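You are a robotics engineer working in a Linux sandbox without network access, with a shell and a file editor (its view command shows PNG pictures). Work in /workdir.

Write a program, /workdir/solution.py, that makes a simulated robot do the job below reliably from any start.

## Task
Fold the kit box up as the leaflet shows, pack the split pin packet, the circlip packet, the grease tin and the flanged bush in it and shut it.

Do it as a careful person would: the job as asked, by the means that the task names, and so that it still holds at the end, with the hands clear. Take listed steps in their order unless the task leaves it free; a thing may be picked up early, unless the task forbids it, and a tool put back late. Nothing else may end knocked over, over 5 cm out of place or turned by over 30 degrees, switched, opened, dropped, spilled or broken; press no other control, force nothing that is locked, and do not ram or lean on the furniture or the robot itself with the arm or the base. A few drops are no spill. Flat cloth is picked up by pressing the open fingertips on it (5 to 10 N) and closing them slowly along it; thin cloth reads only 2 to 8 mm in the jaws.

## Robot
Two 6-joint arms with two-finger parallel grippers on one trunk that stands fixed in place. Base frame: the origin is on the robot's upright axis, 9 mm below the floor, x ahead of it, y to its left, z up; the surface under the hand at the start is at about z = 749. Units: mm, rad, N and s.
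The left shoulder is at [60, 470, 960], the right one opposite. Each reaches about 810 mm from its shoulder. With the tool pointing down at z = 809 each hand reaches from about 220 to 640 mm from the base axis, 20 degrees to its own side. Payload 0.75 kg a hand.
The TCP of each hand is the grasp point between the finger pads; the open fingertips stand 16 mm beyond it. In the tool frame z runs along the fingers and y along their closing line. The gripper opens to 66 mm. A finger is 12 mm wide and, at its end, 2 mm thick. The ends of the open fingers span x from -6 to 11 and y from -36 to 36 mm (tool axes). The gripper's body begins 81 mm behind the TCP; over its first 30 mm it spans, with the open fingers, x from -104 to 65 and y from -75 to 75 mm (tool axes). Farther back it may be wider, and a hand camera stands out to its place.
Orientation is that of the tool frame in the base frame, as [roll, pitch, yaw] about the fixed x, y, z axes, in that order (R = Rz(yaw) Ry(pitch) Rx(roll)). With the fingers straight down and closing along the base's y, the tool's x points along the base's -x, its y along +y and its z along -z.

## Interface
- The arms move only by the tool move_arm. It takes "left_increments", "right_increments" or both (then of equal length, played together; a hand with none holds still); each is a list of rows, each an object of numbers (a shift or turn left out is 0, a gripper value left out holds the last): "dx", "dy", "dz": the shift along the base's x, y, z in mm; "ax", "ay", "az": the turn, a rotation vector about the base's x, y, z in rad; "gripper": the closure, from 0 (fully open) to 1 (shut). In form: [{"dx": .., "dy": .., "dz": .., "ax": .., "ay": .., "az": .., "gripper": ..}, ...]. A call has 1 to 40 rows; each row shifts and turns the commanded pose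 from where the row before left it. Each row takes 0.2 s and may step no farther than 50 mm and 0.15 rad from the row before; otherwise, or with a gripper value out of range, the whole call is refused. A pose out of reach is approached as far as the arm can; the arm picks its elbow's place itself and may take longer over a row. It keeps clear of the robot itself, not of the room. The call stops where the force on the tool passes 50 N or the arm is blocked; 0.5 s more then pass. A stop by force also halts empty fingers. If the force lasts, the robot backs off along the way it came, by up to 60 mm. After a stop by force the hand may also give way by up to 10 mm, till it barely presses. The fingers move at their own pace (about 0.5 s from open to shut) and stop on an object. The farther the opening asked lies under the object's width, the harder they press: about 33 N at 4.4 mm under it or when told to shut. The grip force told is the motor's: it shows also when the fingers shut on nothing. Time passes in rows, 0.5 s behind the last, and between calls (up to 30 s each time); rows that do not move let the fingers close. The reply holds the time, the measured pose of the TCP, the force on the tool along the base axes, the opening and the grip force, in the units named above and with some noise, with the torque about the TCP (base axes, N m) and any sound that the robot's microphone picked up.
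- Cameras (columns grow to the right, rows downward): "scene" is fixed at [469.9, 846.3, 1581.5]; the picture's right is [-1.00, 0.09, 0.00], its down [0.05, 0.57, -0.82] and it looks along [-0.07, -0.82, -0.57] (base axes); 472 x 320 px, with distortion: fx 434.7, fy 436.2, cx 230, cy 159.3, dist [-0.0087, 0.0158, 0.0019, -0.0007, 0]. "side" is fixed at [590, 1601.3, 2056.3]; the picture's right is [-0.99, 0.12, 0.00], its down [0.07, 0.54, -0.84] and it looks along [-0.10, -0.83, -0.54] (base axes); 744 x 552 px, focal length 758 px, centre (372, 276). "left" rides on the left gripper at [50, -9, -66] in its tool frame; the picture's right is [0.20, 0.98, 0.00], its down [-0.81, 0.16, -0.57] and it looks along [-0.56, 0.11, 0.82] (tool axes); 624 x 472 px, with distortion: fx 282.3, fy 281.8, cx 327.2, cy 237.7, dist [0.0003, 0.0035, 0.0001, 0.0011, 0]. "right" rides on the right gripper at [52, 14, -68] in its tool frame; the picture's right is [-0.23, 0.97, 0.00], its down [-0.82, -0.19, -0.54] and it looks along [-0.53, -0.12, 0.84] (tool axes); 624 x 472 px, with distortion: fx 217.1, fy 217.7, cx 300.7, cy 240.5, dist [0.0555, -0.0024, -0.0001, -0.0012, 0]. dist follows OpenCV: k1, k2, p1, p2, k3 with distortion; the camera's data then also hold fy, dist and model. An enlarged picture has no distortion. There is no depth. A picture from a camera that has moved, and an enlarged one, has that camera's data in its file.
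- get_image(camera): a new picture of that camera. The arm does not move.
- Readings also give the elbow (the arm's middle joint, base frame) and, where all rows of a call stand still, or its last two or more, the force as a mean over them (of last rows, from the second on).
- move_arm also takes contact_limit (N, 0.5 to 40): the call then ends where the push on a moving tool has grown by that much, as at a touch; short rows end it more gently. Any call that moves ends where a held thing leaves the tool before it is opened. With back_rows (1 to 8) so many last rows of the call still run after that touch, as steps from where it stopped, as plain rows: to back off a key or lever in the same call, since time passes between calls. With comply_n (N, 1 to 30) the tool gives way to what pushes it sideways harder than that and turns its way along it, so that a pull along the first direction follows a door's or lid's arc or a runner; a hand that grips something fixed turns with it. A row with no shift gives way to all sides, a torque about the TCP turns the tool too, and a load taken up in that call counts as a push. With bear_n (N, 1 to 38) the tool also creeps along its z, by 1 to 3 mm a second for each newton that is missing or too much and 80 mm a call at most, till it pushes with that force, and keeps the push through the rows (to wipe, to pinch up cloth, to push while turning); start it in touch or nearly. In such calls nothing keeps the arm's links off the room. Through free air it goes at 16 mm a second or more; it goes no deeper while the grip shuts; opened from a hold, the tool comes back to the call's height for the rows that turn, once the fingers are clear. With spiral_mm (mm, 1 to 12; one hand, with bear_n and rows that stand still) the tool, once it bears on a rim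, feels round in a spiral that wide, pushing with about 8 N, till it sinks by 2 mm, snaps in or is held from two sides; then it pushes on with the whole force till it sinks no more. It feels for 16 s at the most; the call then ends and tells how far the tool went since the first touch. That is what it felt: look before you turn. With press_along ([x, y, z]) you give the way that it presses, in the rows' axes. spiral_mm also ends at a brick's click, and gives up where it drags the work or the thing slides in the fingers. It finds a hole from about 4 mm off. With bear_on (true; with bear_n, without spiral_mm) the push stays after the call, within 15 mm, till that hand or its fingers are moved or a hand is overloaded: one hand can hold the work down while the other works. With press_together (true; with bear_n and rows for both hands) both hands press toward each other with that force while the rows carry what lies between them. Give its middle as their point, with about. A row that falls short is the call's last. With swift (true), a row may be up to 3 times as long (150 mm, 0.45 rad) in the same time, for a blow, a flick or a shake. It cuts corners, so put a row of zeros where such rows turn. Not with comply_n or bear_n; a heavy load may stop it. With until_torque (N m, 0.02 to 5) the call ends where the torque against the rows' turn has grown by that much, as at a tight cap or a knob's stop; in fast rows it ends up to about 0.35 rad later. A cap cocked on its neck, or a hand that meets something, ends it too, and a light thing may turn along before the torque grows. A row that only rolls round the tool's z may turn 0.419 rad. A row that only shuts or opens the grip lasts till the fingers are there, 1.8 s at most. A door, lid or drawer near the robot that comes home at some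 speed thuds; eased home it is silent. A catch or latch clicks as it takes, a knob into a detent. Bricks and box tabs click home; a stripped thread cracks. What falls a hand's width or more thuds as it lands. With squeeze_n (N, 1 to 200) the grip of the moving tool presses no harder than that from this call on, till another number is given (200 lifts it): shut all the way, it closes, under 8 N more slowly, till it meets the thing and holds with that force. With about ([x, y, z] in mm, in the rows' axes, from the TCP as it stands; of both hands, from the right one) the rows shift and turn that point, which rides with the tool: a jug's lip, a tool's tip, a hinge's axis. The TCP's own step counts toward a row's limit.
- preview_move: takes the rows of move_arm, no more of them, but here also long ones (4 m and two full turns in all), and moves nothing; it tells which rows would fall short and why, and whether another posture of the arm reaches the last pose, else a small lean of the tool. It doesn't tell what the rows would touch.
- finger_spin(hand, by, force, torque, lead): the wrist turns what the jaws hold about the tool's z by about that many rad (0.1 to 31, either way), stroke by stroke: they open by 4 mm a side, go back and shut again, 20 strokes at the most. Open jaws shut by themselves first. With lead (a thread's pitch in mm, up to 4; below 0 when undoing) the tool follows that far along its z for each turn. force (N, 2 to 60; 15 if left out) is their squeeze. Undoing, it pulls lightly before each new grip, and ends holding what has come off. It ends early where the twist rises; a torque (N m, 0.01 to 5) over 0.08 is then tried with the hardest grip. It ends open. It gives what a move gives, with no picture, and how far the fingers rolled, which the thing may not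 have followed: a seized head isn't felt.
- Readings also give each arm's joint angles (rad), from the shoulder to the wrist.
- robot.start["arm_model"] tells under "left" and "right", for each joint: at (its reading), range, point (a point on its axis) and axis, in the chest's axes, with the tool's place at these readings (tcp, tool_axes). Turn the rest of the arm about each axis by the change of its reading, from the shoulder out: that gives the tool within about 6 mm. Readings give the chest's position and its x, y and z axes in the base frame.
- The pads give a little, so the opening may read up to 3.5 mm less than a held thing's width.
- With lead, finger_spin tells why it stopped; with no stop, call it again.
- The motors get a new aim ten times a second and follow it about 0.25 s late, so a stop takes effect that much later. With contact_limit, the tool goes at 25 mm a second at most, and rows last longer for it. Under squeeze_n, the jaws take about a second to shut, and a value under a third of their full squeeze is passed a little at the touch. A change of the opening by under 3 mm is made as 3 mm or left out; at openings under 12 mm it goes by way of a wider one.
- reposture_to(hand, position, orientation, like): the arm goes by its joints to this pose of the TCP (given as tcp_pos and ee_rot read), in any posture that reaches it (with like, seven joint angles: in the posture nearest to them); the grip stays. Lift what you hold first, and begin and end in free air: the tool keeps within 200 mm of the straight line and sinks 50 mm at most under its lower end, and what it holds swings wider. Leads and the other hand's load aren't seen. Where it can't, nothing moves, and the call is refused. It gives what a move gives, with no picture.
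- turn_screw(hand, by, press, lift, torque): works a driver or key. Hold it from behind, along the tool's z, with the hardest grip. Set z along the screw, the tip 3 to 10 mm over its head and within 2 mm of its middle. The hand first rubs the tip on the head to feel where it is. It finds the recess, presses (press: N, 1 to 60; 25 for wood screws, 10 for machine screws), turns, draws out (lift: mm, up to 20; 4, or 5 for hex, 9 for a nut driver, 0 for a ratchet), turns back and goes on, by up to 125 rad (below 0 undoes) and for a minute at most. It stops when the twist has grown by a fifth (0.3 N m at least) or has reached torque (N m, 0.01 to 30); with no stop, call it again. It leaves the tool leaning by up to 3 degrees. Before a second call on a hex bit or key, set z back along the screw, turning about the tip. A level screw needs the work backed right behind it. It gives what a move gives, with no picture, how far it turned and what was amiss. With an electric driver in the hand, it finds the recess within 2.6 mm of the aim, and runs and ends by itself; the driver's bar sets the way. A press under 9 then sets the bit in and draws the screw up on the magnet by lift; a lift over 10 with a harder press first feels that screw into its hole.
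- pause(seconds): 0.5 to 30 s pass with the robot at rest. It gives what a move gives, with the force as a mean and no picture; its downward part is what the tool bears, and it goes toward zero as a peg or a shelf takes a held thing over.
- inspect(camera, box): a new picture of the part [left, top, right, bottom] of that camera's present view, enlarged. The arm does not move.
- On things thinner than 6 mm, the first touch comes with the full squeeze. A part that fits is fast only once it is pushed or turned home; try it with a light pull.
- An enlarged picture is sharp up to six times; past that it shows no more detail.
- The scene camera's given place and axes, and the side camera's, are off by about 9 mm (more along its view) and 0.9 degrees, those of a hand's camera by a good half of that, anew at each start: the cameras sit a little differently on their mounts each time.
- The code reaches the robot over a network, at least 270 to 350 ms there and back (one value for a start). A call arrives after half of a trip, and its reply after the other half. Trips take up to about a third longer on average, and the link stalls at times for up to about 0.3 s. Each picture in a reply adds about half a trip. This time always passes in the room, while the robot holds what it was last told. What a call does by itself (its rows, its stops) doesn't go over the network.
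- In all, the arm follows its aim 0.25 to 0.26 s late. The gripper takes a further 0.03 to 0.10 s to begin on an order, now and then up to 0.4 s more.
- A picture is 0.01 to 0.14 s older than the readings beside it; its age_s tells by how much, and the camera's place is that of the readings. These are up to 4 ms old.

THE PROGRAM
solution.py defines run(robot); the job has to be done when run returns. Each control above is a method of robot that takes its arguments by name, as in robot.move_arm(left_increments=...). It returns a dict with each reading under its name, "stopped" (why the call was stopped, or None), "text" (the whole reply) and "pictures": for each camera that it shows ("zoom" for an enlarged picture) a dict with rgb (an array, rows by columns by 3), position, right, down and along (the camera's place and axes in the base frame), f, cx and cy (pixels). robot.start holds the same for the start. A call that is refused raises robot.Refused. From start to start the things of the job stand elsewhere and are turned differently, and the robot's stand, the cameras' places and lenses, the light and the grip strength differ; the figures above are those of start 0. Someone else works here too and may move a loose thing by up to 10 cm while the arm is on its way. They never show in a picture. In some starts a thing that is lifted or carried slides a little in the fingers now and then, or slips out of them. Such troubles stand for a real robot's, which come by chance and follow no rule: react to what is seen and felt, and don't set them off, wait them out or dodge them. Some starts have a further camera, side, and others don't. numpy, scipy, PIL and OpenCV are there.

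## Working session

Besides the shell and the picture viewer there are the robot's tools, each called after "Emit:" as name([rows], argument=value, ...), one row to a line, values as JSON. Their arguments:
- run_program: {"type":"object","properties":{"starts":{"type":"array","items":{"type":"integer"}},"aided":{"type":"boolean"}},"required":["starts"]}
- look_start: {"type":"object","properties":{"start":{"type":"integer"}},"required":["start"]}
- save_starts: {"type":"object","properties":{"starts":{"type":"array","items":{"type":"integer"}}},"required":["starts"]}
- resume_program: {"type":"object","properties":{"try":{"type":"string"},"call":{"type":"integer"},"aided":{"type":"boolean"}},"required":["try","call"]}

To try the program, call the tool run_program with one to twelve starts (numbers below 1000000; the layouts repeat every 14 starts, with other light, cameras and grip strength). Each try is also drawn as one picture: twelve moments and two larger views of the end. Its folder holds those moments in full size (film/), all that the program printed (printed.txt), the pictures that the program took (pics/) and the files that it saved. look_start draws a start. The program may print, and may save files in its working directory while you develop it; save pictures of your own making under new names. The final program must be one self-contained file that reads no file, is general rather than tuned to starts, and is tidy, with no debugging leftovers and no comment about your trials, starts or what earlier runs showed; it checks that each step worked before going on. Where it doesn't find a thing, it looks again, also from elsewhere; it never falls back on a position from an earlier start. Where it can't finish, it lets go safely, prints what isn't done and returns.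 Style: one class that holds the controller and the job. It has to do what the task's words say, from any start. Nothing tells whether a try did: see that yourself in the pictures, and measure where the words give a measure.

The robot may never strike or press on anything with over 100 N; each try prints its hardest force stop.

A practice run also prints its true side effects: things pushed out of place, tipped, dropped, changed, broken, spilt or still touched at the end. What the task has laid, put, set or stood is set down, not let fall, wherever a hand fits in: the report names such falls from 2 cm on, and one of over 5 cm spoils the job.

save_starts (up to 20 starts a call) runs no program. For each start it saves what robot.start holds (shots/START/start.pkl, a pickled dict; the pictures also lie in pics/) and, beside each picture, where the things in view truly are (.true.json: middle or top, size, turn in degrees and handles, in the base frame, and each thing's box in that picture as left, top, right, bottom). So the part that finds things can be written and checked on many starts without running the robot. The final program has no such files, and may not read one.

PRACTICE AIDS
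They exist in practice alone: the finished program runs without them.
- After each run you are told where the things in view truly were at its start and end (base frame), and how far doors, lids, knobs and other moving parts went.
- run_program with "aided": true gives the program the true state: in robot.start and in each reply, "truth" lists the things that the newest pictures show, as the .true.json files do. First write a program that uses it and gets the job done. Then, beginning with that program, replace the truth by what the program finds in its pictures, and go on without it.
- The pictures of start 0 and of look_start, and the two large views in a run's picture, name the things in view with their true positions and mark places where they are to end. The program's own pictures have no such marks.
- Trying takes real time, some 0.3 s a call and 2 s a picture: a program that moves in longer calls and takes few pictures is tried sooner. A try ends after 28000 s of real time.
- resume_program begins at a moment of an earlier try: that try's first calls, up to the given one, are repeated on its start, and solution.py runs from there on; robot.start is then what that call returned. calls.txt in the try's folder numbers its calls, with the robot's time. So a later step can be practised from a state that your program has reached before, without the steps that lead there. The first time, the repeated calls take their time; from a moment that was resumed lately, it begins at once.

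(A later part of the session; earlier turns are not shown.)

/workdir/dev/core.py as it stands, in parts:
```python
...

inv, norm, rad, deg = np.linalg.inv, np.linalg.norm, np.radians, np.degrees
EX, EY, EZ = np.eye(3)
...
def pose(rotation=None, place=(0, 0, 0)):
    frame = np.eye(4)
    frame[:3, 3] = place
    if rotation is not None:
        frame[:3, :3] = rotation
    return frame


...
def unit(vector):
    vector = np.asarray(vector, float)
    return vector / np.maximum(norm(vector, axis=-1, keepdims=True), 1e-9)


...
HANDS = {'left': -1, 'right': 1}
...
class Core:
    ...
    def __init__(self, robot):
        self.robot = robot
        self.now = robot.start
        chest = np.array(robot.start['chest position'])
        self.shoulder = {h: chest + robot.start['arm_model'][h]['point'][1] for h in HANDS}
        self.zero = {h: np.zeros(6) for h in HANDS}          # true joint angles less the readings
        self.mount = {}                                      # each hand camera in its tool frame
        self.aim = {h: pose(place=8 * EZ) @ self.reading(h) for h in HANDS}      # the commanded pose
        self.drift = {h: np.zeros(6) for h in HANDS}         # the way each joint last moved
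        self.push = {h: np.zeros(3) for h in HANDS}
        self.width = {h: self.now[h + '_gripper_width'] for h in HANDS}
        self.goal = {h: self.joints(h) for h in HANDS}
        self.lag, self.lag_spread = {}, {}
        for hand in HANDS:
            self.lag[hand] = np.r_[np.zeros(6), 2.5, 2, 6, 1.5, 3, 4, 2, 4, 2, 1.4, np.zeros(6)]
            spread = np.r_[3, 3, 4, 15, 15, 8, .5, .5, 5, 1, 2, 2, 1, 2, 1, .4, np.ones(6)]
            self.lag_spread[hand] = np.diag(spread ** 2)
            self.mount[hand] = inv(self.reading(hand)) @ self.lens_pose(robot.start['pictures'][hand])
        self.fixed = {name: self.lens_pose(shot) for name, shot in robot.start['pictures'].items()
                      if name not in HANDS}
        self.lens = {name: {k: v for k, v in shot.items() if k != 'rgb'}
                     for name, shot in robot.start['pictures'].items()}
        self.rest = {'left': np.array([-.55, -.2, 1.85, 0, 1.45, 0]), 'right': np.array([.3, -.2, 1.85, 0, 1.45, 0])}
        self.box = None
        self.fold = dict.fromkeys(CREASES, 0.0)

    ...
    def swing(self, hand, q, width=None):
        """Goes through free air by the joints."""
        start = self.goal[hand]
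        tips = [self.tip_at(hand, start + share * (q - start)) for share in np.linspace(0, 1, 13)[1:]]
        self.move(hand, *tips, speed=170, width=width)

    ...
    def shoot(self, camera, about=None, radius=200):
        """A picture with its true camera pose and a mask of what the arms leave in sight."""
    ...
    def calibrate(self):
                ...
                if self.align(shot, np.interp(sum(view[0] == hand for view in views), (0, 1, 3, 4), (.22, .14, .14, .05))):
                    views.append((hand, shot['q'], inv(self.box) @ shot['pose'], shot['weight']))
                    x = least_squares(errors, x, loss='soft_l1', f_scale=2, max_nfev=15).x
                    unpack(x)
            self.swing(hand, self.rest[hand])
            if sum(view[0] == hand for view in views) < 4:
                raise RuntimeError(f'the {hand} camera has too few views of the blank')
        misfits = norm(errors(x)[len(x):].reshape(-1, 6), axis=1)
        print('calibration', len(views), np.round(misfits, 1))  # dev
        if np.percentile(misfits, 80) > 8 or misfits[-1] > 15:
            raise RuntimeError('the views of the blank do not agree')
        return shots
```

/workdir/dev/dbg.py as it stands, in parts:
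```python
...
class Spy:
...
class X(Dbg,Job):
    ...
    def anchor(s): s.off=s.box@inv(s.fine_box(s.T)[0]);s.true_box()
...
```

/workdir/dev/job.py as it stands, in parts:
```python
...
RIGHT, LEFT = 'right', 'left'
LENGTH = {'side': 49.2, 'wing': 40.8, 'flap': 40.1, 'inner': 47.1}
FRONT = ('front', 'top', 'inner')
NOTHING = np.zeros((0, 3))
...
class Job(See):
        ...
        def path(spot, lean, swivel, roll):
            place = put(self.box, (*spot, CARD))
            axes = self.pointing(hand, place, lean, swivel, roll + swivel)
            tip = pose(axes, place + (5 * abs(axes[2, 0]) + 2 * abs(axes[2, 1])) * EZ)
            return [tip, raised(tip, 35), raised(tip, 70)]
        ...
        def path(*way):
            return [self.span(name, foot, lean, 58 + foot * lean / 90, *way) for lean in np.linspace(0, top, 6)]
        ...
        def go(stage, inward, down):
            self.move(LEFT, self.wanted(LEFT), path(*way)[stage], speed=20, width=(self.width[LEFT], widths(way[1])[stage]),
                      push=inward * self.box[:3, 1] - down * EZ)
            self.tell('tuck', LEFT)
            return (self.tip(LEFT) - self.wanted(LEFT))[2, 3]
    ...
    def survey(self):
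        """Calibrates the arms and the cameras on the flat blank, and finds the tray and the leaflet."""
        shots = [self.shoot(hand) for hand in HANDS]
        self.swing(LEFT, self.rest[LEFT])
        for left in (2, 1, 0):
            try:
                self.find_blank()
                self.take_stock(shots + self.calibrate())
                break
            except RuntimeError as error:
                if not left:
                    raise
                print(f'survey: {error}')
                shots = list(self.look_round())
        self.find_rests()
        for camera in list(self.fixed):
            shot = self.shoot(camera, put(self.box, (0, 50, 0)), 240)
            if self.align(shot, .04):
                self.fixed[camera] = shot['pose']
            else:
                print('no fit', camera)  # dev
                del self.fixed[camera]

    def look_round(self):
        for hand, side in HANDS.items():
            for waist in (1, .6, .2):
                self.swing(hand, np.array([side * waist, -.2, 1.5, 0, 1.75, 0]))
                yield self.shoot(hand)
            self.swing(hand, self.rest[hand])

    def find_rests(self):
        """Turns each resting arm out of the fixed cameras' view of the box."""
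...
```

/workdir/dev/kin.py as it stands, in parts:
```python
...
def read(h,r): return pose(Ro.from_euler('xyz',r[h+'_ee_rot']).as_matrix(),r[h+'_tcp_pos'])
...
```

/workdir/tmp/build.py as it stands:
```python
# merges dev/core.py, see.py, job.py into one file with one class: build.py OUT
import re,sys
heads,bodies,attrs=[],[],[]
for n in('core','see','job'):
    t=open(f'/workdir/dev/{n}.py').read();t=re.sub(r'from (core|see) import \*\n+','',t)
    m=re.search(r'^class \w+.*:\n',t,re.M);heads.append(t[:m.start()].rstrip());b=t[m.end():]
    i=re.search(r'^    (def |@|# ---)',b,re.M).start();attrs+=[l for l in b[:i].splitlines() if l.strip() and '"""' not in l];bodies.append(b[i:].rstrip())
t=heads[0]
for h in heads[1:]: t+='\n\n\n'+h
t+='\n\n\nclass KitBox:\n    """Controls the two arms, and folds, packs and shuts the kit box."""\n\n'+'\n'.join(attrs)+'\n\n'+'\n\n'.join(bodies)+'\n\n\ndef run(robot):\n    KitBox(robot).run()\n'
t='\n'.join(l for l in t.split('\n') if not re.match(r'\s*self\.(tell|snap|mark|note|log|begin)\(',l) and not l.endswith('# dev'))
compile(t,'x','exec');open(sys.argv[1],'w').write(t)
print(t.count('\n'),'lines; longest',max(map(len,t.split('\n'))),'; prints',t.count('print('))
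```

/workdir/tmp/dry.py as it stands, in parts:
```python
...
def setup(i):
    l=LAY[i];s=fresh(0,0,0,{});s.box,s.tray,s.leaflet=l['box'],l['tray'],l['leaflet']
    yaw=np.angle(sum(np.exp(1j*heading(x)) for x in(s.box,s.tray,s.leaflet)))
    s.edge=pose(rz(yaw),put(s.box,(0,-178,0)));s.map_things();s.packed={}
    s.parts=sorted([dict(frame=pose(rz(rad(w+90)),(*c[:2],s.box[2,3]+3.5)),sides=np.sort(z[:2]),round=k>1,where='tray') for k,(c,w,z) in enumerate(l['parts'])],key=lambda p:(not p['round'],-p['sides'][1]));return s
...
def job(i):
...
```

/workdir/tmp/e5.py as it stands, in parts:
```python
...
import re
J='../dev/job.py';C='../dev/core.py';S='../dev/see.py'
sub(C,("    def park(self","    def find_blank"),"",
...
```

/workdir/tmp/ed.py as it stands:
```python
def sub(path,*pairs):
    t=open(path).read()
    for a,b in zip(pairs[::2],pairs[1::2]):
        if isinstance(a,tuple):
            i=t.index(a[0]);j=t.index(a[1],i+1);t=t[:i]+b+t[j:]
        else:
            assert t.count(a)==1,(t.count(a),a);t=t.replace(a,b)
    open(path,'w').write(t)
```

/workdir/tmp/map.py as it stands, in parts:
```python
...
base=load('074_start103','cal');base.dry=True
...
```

```bash
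cd /workdir/tmp; cat > e6.py <<'E'
from ed import sub
J='../dev/job.py';C='../dev/core.py';S='../dev/see.py'
sub(C,"np.round(misfits, 1))  # dev","np.round(misfits, 1), np.abs(x).max().round(1))  # dev","or misfits[-1] > 15:","or misfits[-1] > 15 or np.abs(x).max() > 6:")
sub(J,"        shots = [self.shoot(hand) for hand in HANDS]\n        self.swing(LEFT","        shots, zero, mount = [self.shoot(hand) for hand in HANDS], dict(self.zero), dict(self.mount)\n        self.swing(LEFT",
"                shots = list(self.look_round())","                self.zero, self.mount = dict(zero), dict(mount)\n                shots = list(self.look_round())")
sub(S,"""        for hand in HANDS:
            if unit(""","""        for hand in HANDS:
            if not shots or unit(""")
E
python e6.py; cat map.py | head -30; python build.py final.py; python - <<'E'
import ast,builtins
t=ast.parse(open('/workdir/tmp/final.py').read())
defs={n.name for n in ast.walk(t) if isinstance(n,ast.FunctionDef)}
used={n.attr for n in ast.walk(t) if isinstance(n,ast.Attribute)}|{n.id for n in ast.walk(t) if isinstance(n,ast.Name) and isinstance(n.ctx,ast.Load)}
print('unused',defs-used)
st={n.attr for n in ast.walk(t) if isinstance(n,ast.Attribute) and isinstance(n.ctx,ast.Store)}|{n.id for n in ast.walk(t) if isinstance(n,ast.Name) and isinstance(n.ctx,ast.Store)}
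print('undefined attr',{n.attr for n in ast.walk(t) if isinstance(n,ast.Attribute) and isinstance(n.value,ast.Name) and n.value.id=='self'}-defs-st)
print('unused names',st-used-{'_'})
E
```

```text
import os;os.environ['OMP_NUM_THREADS']=os.environ['OPENBLAS_NUM_THREADS']='1'
import sys,time,copy;sys.path[:0]=['/workdir/tmp']
from off import *
from multiprocessing import Pool
base=load('074_start103','cal');base.dry=True
def fresh(x,y,yaw,fold):
    s=copy.copy(base)
    for k in('goal','push','width','fold'): setattr(s,k,dict(getattr(base,k)))
    s.zero={h:np.zeros(6) for h in HANDS}
    s.box=pose(rz(rad(yaw)),(x,y,738));s.fold.update(fold);return s
F1={('side',1):80,('side',-1):80};EARS=[(e,k) for e in('back ear','front ear') for k in(1,-1)]
F2={**F1,**{e:80 for e in EARS}};F3={**F2,'front':90,'top':85,'inner':95,('front ear',1):90,('front ear',-1):90}
F4={**F3,('wing',1):97,('wing',-1):97};F5={**F4,'back':38,'lid':5,'flap':46}
def hold(s): s.press(L,s.lean_on({(-100,y,50.7):abs(y-10)/10 for y in (-25,-10,10,30)},15,68),0,18)
STEPS=dict(
 Rs=({},lambda s:s.fold_side(('side',1))),Ls=({('side',1):80},lambda s:s.fold_side(('side',-1))),
 **{short(e):(F1,lambda s,e=e:s.fold_ear(e)) for e in EARS},
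 start=(F2,lambda s:s.start_front()),
 lock=({**F2,'top':32,'inner':4},lambda s:s.fold_front()),
 Rw=(F3,lambda s:s.fold_wing(('wing',1))),Lw=(F3,lambda s:s.fold_wing(('wing',-1))),
 back=(F4,lambda s:s.raise_back()),shut=(F5,lambda s:s.shut()))
def one(a):
    name,x,y,yaw=a;s=fresh(x,y,yaw,STEPS[name][0]);s.things=NOTHING
    try: STEPS[name][1](s);return str(min(9,int(s.spare/2))) if s.spare>=0 else '-'
    except RuntimeError as e:
        e=str(e);return 'T' if 'hands' in e else 'P' if 'meet the' in e else {'room':'lr','way':'wW','reach':'cC'}[[k for k in('room','way','reach') if k in e][0]]['right' in e]
XS=range(440,259,-30);YS=range(-100,-301,-40);YAWS=(-105,-120,-135,-150)
if __name__=='__main__':
    with Pool(2) as p:
        for name in sys.argv[1:] or STEPS:
1980 lines; longest 158 ; prints 5
unused {'__init__'}
undefined attr set()
unused names {'deg', 'LENGTH'}
```

```bash
cd /workdir/tmp; python - <<'E'
from ed import sub
sub('map.py',"base.dry=True\n","base.dry=True;base.rest={'left':np.array([-.55,-.2,1.85,0,1.45,0]),'right':np.array([.3,-.2,1.85,0,1.45,0])}\n")
sub('../dev/job.py',"LENGTH = {'side': 49.2, 'wing': 40.8, 'flap': 40.1, 'inner': 47.1}\n","")
sub('../dev/core.py',"inv, norm, rad, deg = np.linalg.inv, np.linalg.norm, np.radians, np.degrees","inv, norm, rad = np.linalg.inv, np.linalg.norm, np.radians\ndeg = np.degrees  # dev")
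E
cat > t1.py <<'E'
from dry import *
for i,eye in((10,(248,554,1420)),(13,(288,524,1379)),(7,(-7,-977,1353)),(0,(202,-842,1348)),(1,(538,-946,1368)),(12,(245,692,1348))):
    s=setup(i);s.rest=dict(base.rest);s.fixed={'scene':pose(place=eye)};s.find_rests();print(i,[round(s.rest[h][0],2) for h in HANDS])
E
python t1.py; cat > drv_full.py <<'E'
import sys,os;sys.path[:0]=['/workdir/dev']
from dbg import *
@guarded
def run(robot):
    s=X(Spy(robot))
    if int(os.getcwd().split('start')[-1]) in (189,193,195,169,176,178): s.fixed.pop('side',0)
    s.survey(); s.anchor(); s.go()
E
cp drv_full.py ../solution.py; FROM=11 TO=15 python dry.py 9 11
```

```text
10 [np.float64(0.25), np.float64(0.3)]
13 [np.float64(0.25), np.float64(0.3)]
7 [np.float64(-0.55), np.float64(0.3)]
0 [np.float64(-0.55), np.float64(0.3)]
1 [np.float64(-0.55), np.float64(0.3)]
12 [np.float64(-0.28), np.float64(0.3)]
9 (357,-153,-129): ->(338,-128,-130)[4] pp4l pp5l ->(338,-128,-140)[8] pp2l pp7r 14s
11 (343,-208,-101): pp16r pp18r pp8r pp8r 5s
```

Emit:
run_program(starts=[175,189,179,193,181,195,169,173,176,180,177,178], aided=true)

```text
start 175: the program ran to its end; ended at 1668 s after 795 calls; force stops 0; side effects: none; picture: runs/082_start175/film.png
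truly, at the start (base frame, mm): kit box middle [355.0, -266.0, 735.0], turned -106.0 degrees; split pin packet middle [442.0, 47.0, 747.0], turned -49.0 degrees; kit box inside top [356.0, -266.0, 736.0], turned -106.0 degrees; circlip packet middle [422.0, -54.0, 746.0], turned -52.0 degrees; grease tin middle [349.0, 63.0, 746.0], turned 75.0 degrees; flanged bush middle [318.0, -21.0, 747.0], turned -143.0 degrees; service kit tray middle [393.0, 4.0, 740.0], turned -103.0 degrees; kit box right side middle [320.0, -387.0, 735.0], turned to 0.0 degrees (shut 90.0, open 0.0); kit box back wall middle [447.0, -292.0, 735.0], turned to -0.0 degrees (shut 90.0, open 0.0); kit box right back ear middle [413.0, -413.0, 735.0], turned to 0.0 degrees (shut 90.0, open 0.0); kit box left front ear middle [295.0, -118.0, 735.0], turned to -0.0 degrees (shut 90.0, open 0.0); kit box front wall middle [262.0, -239.0, 735.0], turned to -0.0 degrees (shut 90.0, open 0.0); kit box right front ear middle [227.0, -360.0, 735.0], turned to -0.0 degrees (shut 90.0, open 0.0); kit box left side middle [389.0, -144.0, 735.0], turned to 0.0 degrees (shut 90.0, open 0.0); kit box wall top middle [235.0, -232.0, 735.0], turned to -0.0 degrees (shut 90.0, open 0.0); kit box lid middle [535.0, -317.0, 735.0], turned to 0.0 degrees (shut 90.0, open 0.0)
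truly, at the end (base frame, mm): kit box middle [332.0, -231.0, 735.0], turned -131.0 degrees; split pin packet middle [363.0, -188.0, 746.0], turned -40.0 degrees; kit box inside top [333.0, -233.0, 736.0], turned -131.0 degrees; circlip packet middle [292.0, -272.0, 745.0], turned 132.0 degrees; grease tin middle [355.0, -251.0, 745.0], turned -74.0 degrees; flanged bush middle [314.0, -218.0, 746.0], turned 63.0 degrees; kit box right back ear middle [336.0, -332.0, 760.0], turned to 89.4 degrees (shut 90.0, open 0.0); kit box lid middle [337.0, -236.0, 785.0], turned to 92.1 degrees (shut 90.0, open 0.0); kit box right lid wing middle [273.0, -306.0, 766.0], turned to 96.3 degrees (shut 90.0, open 0.0); kit box back wall middle [387.0, -279.0, 760.0], turned to 87.4 degrees (shut 90.0, open 0.0); kit box right side middle [266.0, -309.0, 760.0], turned to 89.2 degrees (shut 90.0, open 0.0); kit box wall top middle [280.0, -187.0, 784.0], turned to 87.1 degrees (shut 90.0, open 0.0); kit box left back ear middle [432.0, -219.0, 760.0], turned to 89.4 degrees (shut 90.0, open 0.0); kit box right front ear middle [233.0, -242.0, 760.0], turned to 89.6 degrees (shut 90.0, open 0.0); kit box lid flap middle [286.0, -192.0, 765.0], turned to 87.5 degrees (shut 90.0, open 0.0); kit box inner wall middle [283.0, -189.0, 760.0], turned to 92.0 degrees (shut 90.0, open 0.0)
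truly, parts that move: kit box right side turns from 90 (shut) to 0 (open) degrees: 0 at the start, 0 to 136.4 on the way, 89.2 at the end; kit box back wall turns from 90 (shut) to 0 (open) degrees: -0 at the start, -0.5 to 90.5 on the way, 87.4 at the end; kit box right back ear turns from 90 (shut) to 0 (open) degrees: 0 at the start, -2.8 to 138.1 on the way, 89.4 at the end; kit box left front ear turns from 90 (shut) to 0 (open) degrees: -0 at the start, -4.1 to 136.8 on the way, 89.6 at the end; kit box front wall turns from 90 (shut) to 0 (open) degrees: -0 at the start, -0.6 to 94.8 on the way, 89.4 at the end; kit box right front ear turns from 90 (shut) to 0 (open) degrees: -0 at the start, -2.7 to 137.3 on the way, 89.6 at the end; kit box left side turns from 90 (shut) to 0 (open) degrees: 0 at the start, 0 to 137.4 on the way, 89.2 at the end; kit box wall top turns from 90 (shut) to 0 (open) degrees: -0 at the start, -0.2 to 97.7 on the way, 87.1 at the end
lock the front wall: the front wall is not up
pack part 2 of 4: the part is not in the fingers
DONE {'Rbe': 89, 'lid': 92, 'Rw': 96, 'back': 87, 'Rs': 89, 'top': 87, 'Lbe': 89, 'Rfe': 90, 'flap': 88, 'inner': 92}

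start 189: the program ran to its end; ended at 1811 s after 819 calls; force stops 1, the hardest at 64 N; side effects: none; picture: runs/082_start189/film.png
truly, at the start (base frame, mm): kit box middle [355.0, -266.0, 735.0], turned -106.0 degrees; split pin packet middle [442.0, 47.0, 747.0], turned -49.0 degrees; kit box inside top [356.0, -266.0, 736.0], turned -106.0 degrees; circlip packet middle [422.0, -54.0, 746.0], turned -52.0 degrees; grease tin middle [350.0, 63.0, 746.0], turned 75.0 degrees; flanged bush middle [318.0, -21.0, 747.0], turned -143.0 degrees; service kit tray middle [393.0, 4.0, 740.0], turned -103.0 degrees; kit box left front ear middle [295.0, -118.0, 735.0], turned to -0.0 degrees (shut 90.0, open 0.0); kit box left side middle [389.0, -144.0, 735.0], turned to 0.0 degrees (shut 90.0, open 0.0); kit box back wall middle [447.0, -292.0, 735.0], turned to -0.0 degrees (shut 90.0, open 0.0); kit box right side middle [320.0, -387.0, 735.0], turned to 0.0 degrees (shut 90.0, open 0.0); kit box right back ear middle [412.0, -413.0, 735.0], turned to 0.0 degrees (shut 90.0, open 0.0); kit box front wall middle [262.0, -240.0, 735.0], turned to -0.0 degrees (shut 90.0, open 0.0); kit box wall top middle [235.0, -232.0, 735.0], turned to -0.0 degrees (shut 90.0, open 0.0); kit box right front ear middle [227.0, -360.0, 735.0], turned to -0.0 degrees (shut 90.0, open 0.0); kit box left back ear middle [481.0, -171.0, 735.0], turned to 0.0 degrees (shut 90.0, open 0.0)
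truly, at the end (base frame, mm): kit box middle [313.0, -232.0, 735.0], turned -138.0 degrees; split pin packet middle [350.0, -196.0, 746.0], turned -54.0 degrees; kit box inside top [314.0, -233.0, 736.0], turned -138.0 degrees; circlip packet middle [279.0, -274.0, 745.0], turned 132.0 degrees; grease tin middle [336.0, -253.0, 745.0], turned -82.0 degrees; flanged bush middle [297.0, -219.0, 746.0], turned -134.0 degrees; kit box right back ear middle [304.0, -333.0, 760.0], turned to 89.4 degrees (shut 90.0, open 0.0); kit box lid middle [318.0, -237.0, 784.0], turned to 92.4 degrees (shut 90.0, open 0.0); kit box back wall middle [362.0, -286.0, 760.0], turned to 87.4 degrees (shut 90.0, open 0.0); kit box right lid wing middle [246.0, -299.0, 766.0], turned to 97.3 degrees (shut 90.0, open 0.0); kit box right side middle [238.0, -301.0, 760.0], turned to 89.2 degrees (shut 90.0, open 0.0); kit box left back ear middle [414.0, -232.0, 760.0], turned to 89.4 degrees (shut 90.0, open 0.0); kit box wall top middle [267.0, -181.0, 784.0], turned to 88.4 degrees (shut 90.0, open 0.0); kit box lid flap middle [272.0, -187.0, 764.0], turned to 87.2 degrees (shut 90.0, open 0.0); kit box left lid wing middle [385.0, -171.0, 766.0], turned to 98.9 degrees (shut 90.0, open 0.0); kit box right front ear middle [213.0, -230.0, 760.0], turned to 89.6 degrees (shut 90.0, open 0.0)
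truly, parts that move: kit box left front ear turns from 90 (shut) to 0 (open) degrees: -0 at the start, -3.5 to 133.2 on the way, 89.6 at the end; kit box left side turns from 90 (shut) to 0 (open) degrees: 0 at the start, 0 to 137 on the way, 89.2 at the end; kit box back wall turns from 90 (shut) to 0 (open) degrees: -0 at the start, -0.6 to 90.5 on the way, 87.4 at the end; kit box right side turns from 90 (shut) to 0 (open) degrees: 0 at the start, 0 to 136.5 on the way, 89.2 at the end; kit box right back ear turns from 90 (shut) to 0 (open) degrees: 0 at the start, -2.9 to 137.9 on the way, 89.4 at the end; kit box front wall turns from 90 (shut) to 0 (open) degrees: -0 at the start, -3.3 to 94.5 on the way, 89.4 at the end; kit box wall top turns from 90 (shut) to 0 (open) degrees: -0 at the start, -0.1 to 97.2 on the way, 88.4 at the end; kit box right front ear turns from 90 (shut) to 0 (open) degrees: -0 at the start, -2.8 to 136.5 on the way, 89.6 at the end
lock the front wall: a move was stopped in row 5 (right hand): the force on the tool passed its limit at 64 N
DONE {'Rbe': 89, 'lid': 92, 'back': 87, 'Rw': 97, 'Rs': 89, 'Lbe': 89, 'top': 88, 'flap': 87, 'Lw': 99, 'Rfe': 90}

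start 179: the program ran to its end; ended at 1788 s after 791 calls; force stops 0; side effects: none; picture: runs/082_start179/film.png
truly, at the start (base frame, mm): kit box middle [343.0, -208.0, 732.0], turned -101.0 degrees; split pin packet middle [404.0, 72.0, 742.0], turned 59.0 degrees; kit box inside top [345.0, -208.0, 733.0], turned -101.0 degrees; circlip packet middle [377.0, -19.0, 744.0], turned -24.0 degrees; grease tin middle [310.0, 96.0, 743.0], turned 131.0 degrees; flanged bush middle [276.0, 2.0, 743.0], turned 149.0 degrees; kit box right back ear middle [414.0, -350.0, 732.0], turned to 0.0 degrees (shut 90.0, open 0.0); kit box back wall middle [438.0, -226.0, 732.0], turned to -0.0 degrees (shut 90.0, open 0.0); kit box right lid wing middle [508.0, -357.0, 732.0], turned to 0.0 degrees (shut 90.0, open 0.0); service kit tray middle [333.0, 54.0, 737.0], turned -103.0 degrees; kit box lid middle [527.0, -243.0, 732.0], turned to 0.0 degrees (shut 90.0, open 0.0); kit box right side middle [320.0, -332.0, 732.0], turned to 0.0 degrees (shut 90.0, open 0.0); kit box lid flap middle [612.0, -259.0, 732.0], turned to 0.0 degrees (shut 90.0, open 0.0); kit box left side middle [366.0, -84.0, 732.0], turned to 0.0 degrees (shut 90.0, open 0.0); kit box left front ear middle [271.0, -66.0, 732.0], turned to -0.0 degrees (shut 90.0, open 0.0); kit box left lid wing middle [551.0, -130.0, 732.0], turned to 0.0 degrees (shut 90.0, open 0.0)
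truly, at the end (base frame, mm): kit box middle [298.0, -197.0, 732.0], turned -133.0 degrees; split pin packet middle [404.0, 72.0, 742.0], turned 59.0 degrees; kit box inside top [300.0, -198.0, 733.0], turned -133.0 degrees; circlip packet middle [377.0, -19.0, 744.0], turned -24.0 degrees; grease tin middle [310.0, 96.0, 743.0], turned 131.0 degrees; flanged bush middle [276.0, 2.0, 743.0], turned 149.0 degrees; service kit tray middle [333.0, 54.0, 737.0], turned -103.0 degrees; kit box left front ear middle [298.0, -97.0, 757.0], turned to 89.6 degrees (shut 90.0, open 0.0); kit box left side middle [368.0, -123.0, 756.0], turned to 89.0 degrees (shut 90.0, open 0.0); kit box wall top middle [249.0, -150.0, 781.0], turned to 86.9 degrees (shut 90.0, open 0.0); kit box front wall middle [246.0, -148.0, 756.0], turned to 89.4 degrees (shut 90.0, open 0.0); kit box inner wall middle [251.0, -153.0, 757.0], turned to 92.2 degrees (shut 90.0, open 0.0); kit box left back ear middle [401.0, -192.0, 757.0], turned to 83.8 degrees (shut 90.0, open 0.0); kit box right front ear middle [199.0, -203.0, 757.0], turned to 89.6 degrees (shut 90.0, open 0.0); kit box back wall middle [366.0, -261.0, 745.0], turned to 33.2 degrees (shut 90.0, open 0.0); kit box left lid wing middle [471.0, -231.0, 821.0], turned to 99.7 degrees (shut 90.0, open 0.0)
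truly, parts that move: kit box right back ear turns from 90 (shut) to 0 (open) degrees: 0 at the start, -4.3 to 137.4 on the way, 83.8 at the end; kit box back wall turns from 90 (shut) to 0 (open) degrees: -0 at the start, -0.9 to 40.8 on the way, 33.2 at the end; kit box right lid wing turns from 90 (shut) to 0 (open) degrees: 0 at the start, 0 to 172 on the way, 97.6 at the end; kit box lid turns from 90 (shut) to 0 (open) degrees: 0 at the start, -0.1 to 33.9 on the way, 12.4 at the end; kit box right side turns from 90 (shut) to 0 (open) degrees: 0 at the start, 0 to 137.4 on the way, 89 at the end; kit box lid flap turns from 90 (shut) to 0 (open) degrees: 0 at the start, 0 to 96.6 on the way, 43.5 at the end; kit box left side turns from 90 (shut) to 0 (open) degrees: 0 at the start, 0 to 136.9 on the way, 89 at the end; kit box left front ear turns from 90 (shut) to 0 (open) degrees: -0 at the start, -3.4 to 137.6 on the way, 89.6 at the end
lock the front wall: the left hand cannot reach
lock the front wall: the front wall does not come upright
ERROR ValueError('max() iterable argument is empty') [('run', 7), ('go', 128), ('work', 1133), ('pack', 1068), ('parts_on', 925), ('find_parts', 84)]

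start 193: the program ran to its end; ended at 1669 s after 643 calls; force stops 0; side effects: none; picture: runs/082_start193/film.png
truly, at the start (base frame, mm): kit box middle [343.0, -208.0, 732.0], turned -101.0 degrees; split pin packet middle [404.0, 72.0, 742.0], turned 59.0 degrees; kit box inside top [345.0, -208.0, 733.0], turned -101.0 degrees; circlip packet middle [377.0, -19.0, 744.0], turned -24.0 degrees; grease tin middle [310.0, 96.0, 743.0], turned 131.0 degrees; flanged bush middle [276.0, 2.0, 743.0], turned 149.0 degrees; service kit tray middle [333.0, 54.0, 737.0], turned -103.0 degrees; kit box left front ear middle [271.0, -66.0, 732.0], turned to -0.0 degrees (shut 90.0, open 0.0); kit box left side middle [366.0, -84.0, 732.0], turned to 0.0 degrees (shut 90.0, open 0.0); kit box right side middle [320.0, -332.0, 732.0], turned to 0.0 degrees (shut 90.0, open 0.0); kit box right back ear middle [414.0, -350.0, 732.0], turned to 0.0 degrees (shut 90.0, open 0.0); kit box back wall middle [438.0, -226.0, 732.0], turned to -0.0 degrees (shut 90.0, open 0.0); kit box right front ear middle [224.0, -314.0, 732.0], turned to -0.0 degrees (shut 90.0, open 0.0); kit box right lid wing middle [508.0, -357.0, 732.0], turned to 0.0 degrees (shut 90.0, open 0.0); kit box front wall middle [248.0, -190.0, 732.0], turned to -0.0 degrees (shut 90.0, open 0.0); kit box lid middle [527.0, -243.0, 732.0], turned to 0.0 degrees (shut 90.0, open 0.0)
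truly, at the end (base frame, mm): kit box middle [396.0, -197.0, 732.0], turned -140.0 degrees; split pin packet middle [405.0, 76.0, 742.0], turned 60.0 degrees; kit box inside top [397.0, -198.0, 733.0], turned -140.0 degrees; circlip packet middle [380.0, -16.0, 744.0], turned -23.0 degrees; grease tin middle [310.0, 99.0, 743.0], turned 132.0 degrees; flanged bush middle [278.0, 4.0, 743.0], turned 150.0 degrees; kit box left front ear middle [407.0, -91.0, 760.0], turned to 79.7 degrees (shut 90.0, open 0.0); kit box inner wall middle [330.0, -120.0, 792.0], turned to 15.7 degrees (shut 90.0, open 0.0); kit box right front ear middle [290.0, -191.0, 760.0], turned to 79.1 degrees (shut 90.0, open 0.0); kit box left side middle [476.0, -129.0, 756.0], turned to 81.0 degrees (shut 90.0, open 0.0); kit box wall top middle [325.0, -114.0, 766.0], turned to 53.1 degrees (shut 90.0, open 0.0); kit box front wall middle [337.0, -128.0, 747.0], turned to 39.3 degrees (shut 90.0, open 0.0); kit box right side middle [316.0, -265.0, 756.0], turned to 81.5 degrees (shut 90.0, open 0.0); kit box left back ear middle [503.0, -202.0, 760.0], turned to 79.7 degrees (shut 90.0, open 0.0); service kit tray middle [335.0, 58.0, 737.0], turned -101.0 degrees; kit box right back ear middle [384.0, -304.0, 760.0], turned to 79.1 degrees (shut 90.0, open 0.0)
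truly, parts that move: kit box left front ear turns from 90 (shut) to 0 (open) degrees: -0 at the start, -2.5 to 137.5 on the way, 79.7 at the end; kit box left side turns from 90 (shut) to 0 (open) degrees: 0 at the start, 0 to 136.4 on the way, 81 at the end; kit box right side turns from 90 (shut) to 0 (open) degrees: 0 at the start, 0 to 137.1 on the way, 81.5 at the end; kit box right back ear turns from 90 (shut) to 0 (open) degrees: 0 at the start, -3.5 to 137.3 on the way, 79.1 at the end; kit box back wall turns from 90 (shut) to 0 (open) degrees: -0 at the start, -0.7 to 0.7 on the way, -0 at the end; kit box right front ear turns from 90 (shut) to 0 (open) degrees: -0 at the start, -3.4 to 136.5 on the way, 79.1 at the end; kit box right lid wing turns from 90 (shut) to 0 (open) degrees: 0 at the start, 0 to 0.2 on the way, 0.2 at the end; kit box front wall turns from 90 (shut) to 0 (open) degrees: -0 at the start, -0.8 to 87.7 on the way, 39.3 at the end
lock the front wall: the front wall does not come upright
lock the front wall: the front wall does not come upright
lock the front wall: a move was stopped in row 3 (left hand): the arm was blocked; the commanded pose is now the measured one
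FAILED lock the front wall

start 181: the program ran to its end; ended at 1745 s after 795 calls; force stops 0; side effects: none; picture: runs/082_start181/film.png
truly, at the start (base frame, mm): kit box middle [362.0, -285.0, 732.0], turned -101.0 degrees; split pin packet middle [444.0, 26.0, 744.0], turned -66.0 degrees; kit box inside top [364.0, -285.0, 733.0], turned -101.0 degrees; circlip packet middle [462.0, -73.0, 743.0], turned 149.0 degrees; grease tin middle [371.0, 33.0, 743.0], turned -152.0 degrees; flanged bush middle [349.0, -57.0, 743.0], turned -143.0 degrees; service kit tray middle [405.0, -4.0, 737.0], turned -95.0 degrees; kit box left front ear middle [292.0, -142.0, 732.0], turned to -0.0 degrees (shut 90.0, open 0.0); kit box left side middle [387.0, -161.0, 732.0], turned to 0.0 degrees (shut 90.0, open 0.0); kit box back wall middle [457.0, -304.0, 732.0], turned to -0.0 degrees (shut 90.0, open 0.0); kit box right back ear middle [431.0, -427.0, 732.0], turned to 0.0 degrees (shut 90.0, open 0.0); kit box lid middle [546.0, -322.0, 732.0], turned to 0.0 degrees (shut 90.0, open 0.0); kit box right side middle [337.0, -408.0, 732.0], turned to 0.0 degrees (shut 90.0, open 0.0); kit box right lid wing middle [526.0, -436.0, 732.0], turned to 0.0 degrees (shut 90.0, open 0.0); kit box left back ear middle [481.0, -180.0, 732.0], turned to 0.0 degrees (shut 90.0, open 0.0); kit box front wall middle [268.0, -265.0, 732.0], turned to -0.0 degrees (shut 90.0, open 0.0)
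truly, at the end (base frame, mm): kit box middle [300.0, -242.0, 732.0], turned -142.0 degrees; split pin packet middle [340.0, -207.0, 743.0], turned -58.0 degrees; kit box inside top [301.0, -243.0, 733.0], turned -142.0 degrees; circlip packet middle [253.0, -273.0, 742.0], turned -52.0 degrees; grease tin middle [315.0, -264.0, 742.0], turned 101.0 degrees; flanged bush middle [285.0, -228.0, 742.0], turned -25.0 degrees; kit box lid middle [305.0, -247.0, 781.0], turned to 92.1 degrees (shut 90.0, open 0.0); kit box right back ear middle [284.0, -341.0, 756.0], turned to 89.4 degrees (shut 90.0, open 0.0); kit box back wall middle [345.0, -299.0, 756.0], turned to 87.4 degrees (shut 90.0, open 0.0); kit box right lid wing middle [228.0, -303.0, 763.0], turned to 97.2 degrees (shut 90.0, open 0.0); kit box left back ear middle [401.0, -250.0, 756.0], turned to 89.4 degrees (shut 90.0, open 0.0); kit box right side middle [220.0, -304.0, 756.0], turned to 89.1 degrees (shut 90.0, open 0.0); kit box wall top middle [258.0, -188.0, 781.0], turned to 85.9 degrees (shut 90.0, open 0.0); kit box left lid wing middle [377.0, -187.0, 763.0], turned to 98.1 degrees (shut 90.0, open 0.0); kit box lid flap middle [263.0, -194.0, 762.0], turned to 87.5 degrees (shut 90.0, open 0.0); kit box left side middle [380.0, -179.0, 756.0], turned to 90.1 degrees (shut 90.0, open 0.0)
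truly, parts that move: kit box left front ear turns from 90 (shut) to 0 (open) degrees: -0 at the start, -1.8 to 136.3 on the way, 89.6 at the end; kit box left side turns from 90 (shut) to 0 (open) degrees: 0 at the start, 0 to 135.7 on the way, 90.1 at the end; kit box back wall turns from 90 (shut) to 0 (open) degrees: -0 at the start, -0.7 to 90.5 on the way, 87.4 at the end; kit box right back ear turns from 90 (shut) to 0 (open) degrees: 0 at the start, -2.8 to 137.1 on the way, 89.4 at the end; kit box lid turns from 90 (shut) to 0 (open) degrees: 0 at the start, -1.4 to 92.1 on the way, 92.1 at the end; kit box right side turns from 90 (shut) to 0 (open) degrees: 0 at the start, 0 to 136.5 on the way, 89.1 at the end; kit box right lid wing turns from 90 (shut) to 0 (open) degrees: 0 at the start, 0 to 172 on the way, 97.2 at the end; kit box left back ear turns from 90 (shut) to 0 (open) degrees: 0 at the start, -1.8 to 137.9 on the way, 89.4 at the end
pack part 2 of 4: the part is not in the fingers
DONE {'lid': 92, 'Rbe': 89, 'back': 87, 'Rw': 97, 'Lbe': 89, 'Rs': 89, 'top': 86, 'Lw': 98, 'flap': 88, 'Ls': 90}

start 195: the program ran to its end; ended at 1801 s after 784 calls; force stops 1, the hardest at 50 N; side effects: none; picture: runs/082_start195/film.png
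truly, at the start (base frame, mm): kit box middle [362.0, -285.0, 732.0], turned -101.0 degrees; split pin packet middle [444.0, 26.0, 744.0], turned -66.0 degrees; kit box inside top [364.0, -285.0, 733.0], turned -101.0 degrees; circlip packet middle [462.0, -73.0, 743.0], turned 149.0 degrees; grease tin middle [371.0, 33.0, 743.0], turned -152.0 degrees; flanged bush middle [349.0, -57.0, 743.0], turned -143.0 degrees; kit box back wall middle [457.0, -304.0, 732.0], turned to -0.0 degrees (shut 90.0, open 0.0); kit box front wall middle [268.0, -265.0, 732.0], turned to -0.0 degrees (shut 90.0, open 0.0); kit box right side middle [337.0, -408.0, 732.0], turned to 0.0 degrees (shut 90.0, open 0.0); kit box wall top middle [241.0, -260.0, 732.0], turned to -0.0 degrees (shut 90.0, open 0.0); kit box left side middle [387.0, -161.0, 732.0], turned to 0.0 degrees (shut 90.0, open 0.0); kit box right back ear middle [431.0, -427.0, 732.0], turned to 0.0 degrees (shut 90.0, open 0.0); kit box right front ear middle [242.0, -389.0, 732.0], turned to -0.0 degrees (shut 90.0, open 0.0); kit box inner wall middle [214.0, -254.0, 732.0], turned to -0.0 degrees (shut 90.0, open 0.0); kit box left back ear middle [481.0, -180.0, 732.0], turned to 0.0 degrees (shut 90.0, open 0.0); kit box left front ear middle [292.0, -142.0, 732.0], turned to -0.0 degrees (shut 90.0, open 0.0)
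truly, at the end (base frame, mm): kit box middle [301.0, -222.0, 732.0], turned -143.0 degrees; split pin packet middle [336.0, -188.0, 743.0], turned -52.0 degrees; kit box inside top [302.0, -224.0, 733.0], turned -143.0 degrees; circlip packet middle [257.0, -260.0, 742.0], turned -53.0 degrees; grease tin middle [318.0, -251.0, 742.0], turned -65.0 degrees; flanged bush middle [280.0, -204.0, 742.0], turned 36.0 degrees; kit box right back ear middle [283.0, -322.0, 756.0], turned to 89.4 degrees (shut 90.0, open 0.0); kit box back wall middle [345.0, -280.0, 756.0], turned to 87.4 degrees (shut 90.0, open 0.0); kit box lid middle [305.0, -228.0, 781.0], turned to 92.1 degrees (shut 90.0, open 0.0); kit box right lid wing middle [228.0, -283.0, 763.0], turned to 96.4 degrees (shut 90.0, open 0.0); kit box left back ear middle [401.0, -232.0, 756.0], turned to 89.4 degrees (shut 90.0, open 0.0); kit box right side middle [220.0, -284.0, 756.0], turned to 89.2 degrees (shut 90.0, open 0.0); kit box wall top middle [259.0, -168.0, 781.0], turned to 86.2 degrees (shut 90.0, open 0.0); kit box left lid wing middle [378.0, -168.0, 763.0], turned to 98.1 degrees (shut 90.0, open 0.0); kit box lid flap middle [264.0, -175.0, 761.0], turned to 87.4 degrees (shut 90.0, open 0.0); kit box left side middle [382.0, -161.0, 756.0], turned to 89.2 degrees (shut 90.0, open 0.0)
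truly, parts that move: kit box back wall turns from 90 (shut) to 0 (open) degrees: -0 at the start, -0.7 to 90.5 on the way, 87.4 at the end; kit box front wall turns from 90 (shut) to 0 (open) degrees: -0 at the start, -0.1 to 90.7 on the way, 89.4 at the end; kit box right side turns from 90 (shut) to 0 (open) degrees: 0 at the start, 0 to 137.1 on the way, 89.2 at the end; kit box wall top turns from 90 (shut) to 0 (open) degrees: -0 at the start, -0.1 to 98.3 on the way, 86.2 at the end; kit box left side turns from 90 (shut) to 0 (open) degrees: 0 at the start, 0 to 136 on the way, 89.2 at the end; kit box right back ear turns from 90 (shut) to 0 (open) degrees: 0 at the start, -3.8 to 137.4 on the way, 89.4 at the end; kit box right front ear turns from 90 (shut) to 0 (open) degrees: -0 at the start, -3.7 to 137.7 on the way, 89.6 at the end; kit box inner wall turns from 90 (shut) to 0 (open) degrees: -0 at the start, -0.2 to 118.9 on the way, 92.9 at the end
lock the front wall: the front wall does not come upright
fold the right wing: a move was stopped in row 2 (right hand): the force on the tool passed its limit at 50 N
shut the lid: the left hand cannot reach
DONE {'Rbe': 89, 'back': 87, 'lid': 92, 'Rw': 96, 'Lbe': 89, 'Rs': 89, 'top': 86, 'Lw': 98, 'flap': 87, 'Ls': 89}

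start 169: the program ran to its end; ended at 1536 s after 714 calls; force stops 0; side effects: none; picture: runs/082_start169/film.png
truly, at the start (base frame, mm): kit box middle [300.0, -205.0, 748.0], turned -140.0 degrees; split pin packet middle [506.0, 13.0, 759.0], turned 25.0 degrees; kit box inside top [301.0, -207.0, 749.0], turned -140.0 degrees; circlip packet middle [454.0, -49.0, 759.0], turned 122.0 degrees; grease tin middle [459.0, 66.0, 759.0], turned -58.0 degrees; flanged bush middle [370.0, 21.0, 758.0], turned 106.0 degrees; kit box back wall middle [362.0, -279.0, 748.0], turned to -0.0 degrees (shut 90.0, open 0.0); kit box left side middle [397.0, -124.0, 748.0], turned to 0.0 degrees (shut 90.0, open 0.0); kit box left back ear middle [458.0, -198.0, 748.0], turned to 0.0 degrees (shut 90.0, open 0.0); kit box front wall middle [238.0, -131.0, 748.0], turned to -0.0 degrees (shut 90.0, open 0.0); kit box lid middle [420.0, -349.0, 748.0], turned to 0.0 degrees (shut 90.0, open 0.0); kit box left lid wing middle [511.0, -277.0, 748.0], turned to 0.0 degrees (shut 90.0, open 0.0); kit box left front ear middle [334.0, -50.0, 748.0], turned to -0.0 degrees (shut 90.0, open 0.0); kit box wall top middle [220.0, -110.0, 748.0], turned to -0.0 degrees (shut 90.0, open 0.0); kit box right side middle [203.0, -286.0, 748.0], turned to 0.0 degrees (shut 90.0, open 0.0); kit box right back ear middle [265.0, -360.0, 748.0], turned to 0.0 degrees (shut 90.0, open 0.0)
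truly, at the end (base frame, mm): kit box middle [315.0, -211.0, 748.0], turned -130.0 degrees; split pin packet middle [359.0, -176.0, 758.0], turned -34.0 degrees; kit box inside top [316.0, -212.0, 749.0], turned -130.0 degrees; circlip packet middle [285.0, -258.0, 759.0], turned -41.0 degrees; grease tin middle [338.0, -232.0, 758.0], turned -135.0 degrees; flanged bush middle [294.0, -195.0, 758.0], turned -144.0 degrees; kit box right back ear middle [319.0, -312.0, 773.0], turned to 89.4 degrees (shut 90.0, open 0.0); kit box right lid wing middle [256.0, -286.0, 779.0], turned to 94.7 degrees (shut 90.0, open 0.0); kit box back wall middle [370.0, -258.0, 772.0], turned to 87.4 degrees (shut 90.0, open 0.0); kit box lid middle [320.0, -215.0, 797.0], turned to 92.1 degrees (shut 90.0, open 0.0); kit box right side middle [249.0, -289.0, 772.0], turned to 89.2 degrees (shut 90.0, open 0.0); kit box left back ear middle [415.0, -198.0, 773.0], turned to 89.4 degrees (shut 90.0, open 0.0); kit box wall top middle [263.0, -167.0, 797.0], turned to 88.7 degrees (shut 90.0, open 0.0); kit box lid flap middle [269.0, -172.0, 778.0], turned to 87.5 degrees (shut 90.0, open 0.0); kit box inner wall middle [266.0, -169.0, 773.0], turned to 90.5 degrees (shut 90.0, open 0.0); kit box left lid wing middle [379.0, -141.0, 779.0], turned to 98.0 degrees (shut 90.0, open 0.0)
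truly, parts that move: kit box back wall turns from 90 (shut) to 0 (open) degrees: -0 at the start, -0.6 to 90.5 on the way, 87.4 at the end; kit box left side turns from 90 (shut) to 0 (open) degrees: 0 at the start, 0 to 136.8 on the way, 89.2 at the end; kit box left back ear turns from 90 (shut) to 0 (open) degrees: 0 at the start, -3.3 to 137.3 on the way, 89.4 at the end; kit box front wall turns from 90 (shut) to 0 (open) degrees: -0 at the start, -0.3 to 93.4 on the way, 89.4 at the end; kit box lid turns from 90 (shut) to 0 (open) degrees: 0 at the start, -1.1 to 92.1 on the way, 92.1 at the end; kit box left lid wing turns from 90 (shut) to 0 (open) degrees: 0 at the start, 0 to 172 on the way, 98 at the end; kit box left front ear turns from 90 (shut) to 0 (open) degrees: -0 at the start, -3.2 to 135.2 on the way, 89.6 at the end; kit box wall top turns from 90 (shut) to 0 (open) degrees: -0 at the start, -0.1 to 98.2 on the way, 88.7 at the end
pack part 2 of 4: the part is not in the fingers
DONE {'Rbe': 89, 'Rw': 95, 'back': 87, 'lid': 92, 'Rs': 89, 'Lbe': 89, 'top': 89, 'flap': 88, 'inner': 90, 'Lw': 98}

start 173: the program ran to its end; ended at 1725 s after 793 calls; force stops 1, the hardest at 51 N; side effects: none; picture: runs/082_start173/film.png
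truly, at the start (base frame, mm): kit box middle [402.0, -78.0, 745.0], turned -121.0 degrees; split pin packet middle [548.0, 155.0, 755.0], turned -171.0 degrees; kit box inside top [403.0, -78.0, 746.0], turned -121.0 degrees; circlip packet middle [515.0, 91.0, 755.0], turned -79.0 degrees; grease tin middle [466.0, 187.0, 755.0], turned -158.0 degrees; flanged bush middle [432.0, 129.0, 756.0], turned -48.0 degrees; kit box right side middle [336.0, -185.0, 745.0], turned to 0.0 degrees (shut 90.0, open 0.0); kit box right front ear middle [253.0, -135.0, 745.0], turned to -0.0 degrees (shut 90.0, open 0.0); kit box front wall middle [319.0, -28.0, 745.0], turned to -0.0 degrees (shut 90.0, open 0.0); kit box wall top middle [295.0, -13.0, 745.0], turned to -0.0 degrees (shut 90.0, open 0.0); kit box inner wall middle [272.0, 1.0, 745.0], turned to -0.0 degrees (shut 90.0, open 0.0); kit box right back ear middle [418.0, -235.0, 745.0], turned to 0.0 degrees (shut 90.0, open 0.0); kit box back wall middle [484.0, -128.0, 745.0], turned to -0.0 degrees (shut 90.0, open 0.0); kit box left front ear middle [384.0, 81.0, 745.0], turned to -0.0 degrees (shut 90.0, open 0.0); service kit tray middle [492.0, 156.0, 750.0], turned -121.0 degrees; kit box left side middle [467.0, 30.0, 745.0], turned to 0.0 degrees (shut 90.0, open 0.0)
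truly, at the end (base frame, mm): kit box middle [353.0, -133.0, 745.0], turned -149.0 degrees; split pin packet middle [394.0, -101.0, 755.0], turned 113.0 degrees; kit box inside top [354.0, -134.0, 746.0], turned -149.0 degrees; circlip packet middle [309.0, -166.0, 755.0], turned -60.0 degrees; grease tin middle [339.0, -110.0, 755.0], turned -142.0 degrees; flanged bush middle [366.0, -158.0, 756.0], turned -166.0 degrees; kit box right back ear middle [324.0, -230.0, 770.0], turned to 89.4 degrees (shut 90.0, open 0.0); kit box back wall middle [390.0, -195.0, 769.0], turned to 87.4 degrees (shut 90.0, open 0.0); kit box right lid wing middle [273.0, -185.0, 776.0], turned to 96.0 degrees (shut 90.0, open 0.0); kit box lid middle [357.0, -139.0, 794.0], turned to 92.0 degrees (shut 90.0, open 0.0); kit box right side middle [265.0, -185.0, 769.0], turned to 89.1 degrees (shut 90.0, open 0.0); kit box left back ear middle [452.0, -154.0, 770.0], turned to 89.4 degrees (shut 90.0, open 0.0); kit box right front ear middle [256.0, -111.0, 770.0], turned to 89.6 degrees (shut 90.0, open 0.0); kit box wall top middle [318.0, -74.0, 794.0], turned to 87.2 degrees (shut 90.0, open 0.0); kit box lid flap middle [322.0, -81.0, 775.0], turned to 87.6 degrees (shut 90.0, open 0.0); kit box left lid wing middle [436.0, -88.0, 776.0], turned to 98.3 degrees (shut 90.0, open 0.0)
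truly, parts that move: kit box right side turns from 90 (shut) to 0 (open) degrees: 0 at the start, 0 to 136.8 on the way, 89.1 at the end; kit box right front ear turns from 90 (shut) to 0 (open) degrees: -0 at the start, -3.2 to 136.8 on the way, 89.6 at the end; kit box front wall turns from 90 (shut) to 0 (open) degrees: -0 at the start, -1 to 90.6 on the way, 89.4 at the end; kit box wall top turns from 90 (shut) to 0 (open) degrees: -0 at the start, -0 to 95.1 on the way, 87.2 at the end; kit box inner wall turns from 90 (shut) to 0 (open) degrees: -0 at the start, -0 to 112.5 on the way, 92 at the end; kit box right back ear turns from 90 (shut) to 0 (open) degrees: 0 at the start, -3.3 to 137.1 on the way, 89.4 at the end; kit box back wall turns from 90 (shut) to 0 (open) degrees: -0 at the start, -0.8 to 90.4 on the way, 87.4 at the end; kit box left front ear turns from 90 (shut) to 0 (open) degrees: -0 at the start, -3.4 to 134.8 on the way, 89.6 at the end
lock the front wall: a move was stopped in row 10 (right hand): the force on the tool passed its limit at 51 N
DONE {'Rbe': 89, 'back': 87, 'Rw': 96, 'lid': 92, 'Rs': 89, 'Lbe': 89, 'Rfe': 90, 'top': 87, 'flap': 88, 'Lw': 98}

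start 176: the program ran to its end; ended at 1456 s after 664 calls; force stops 0; side effects: none; picture: runs/082_start176/film.png
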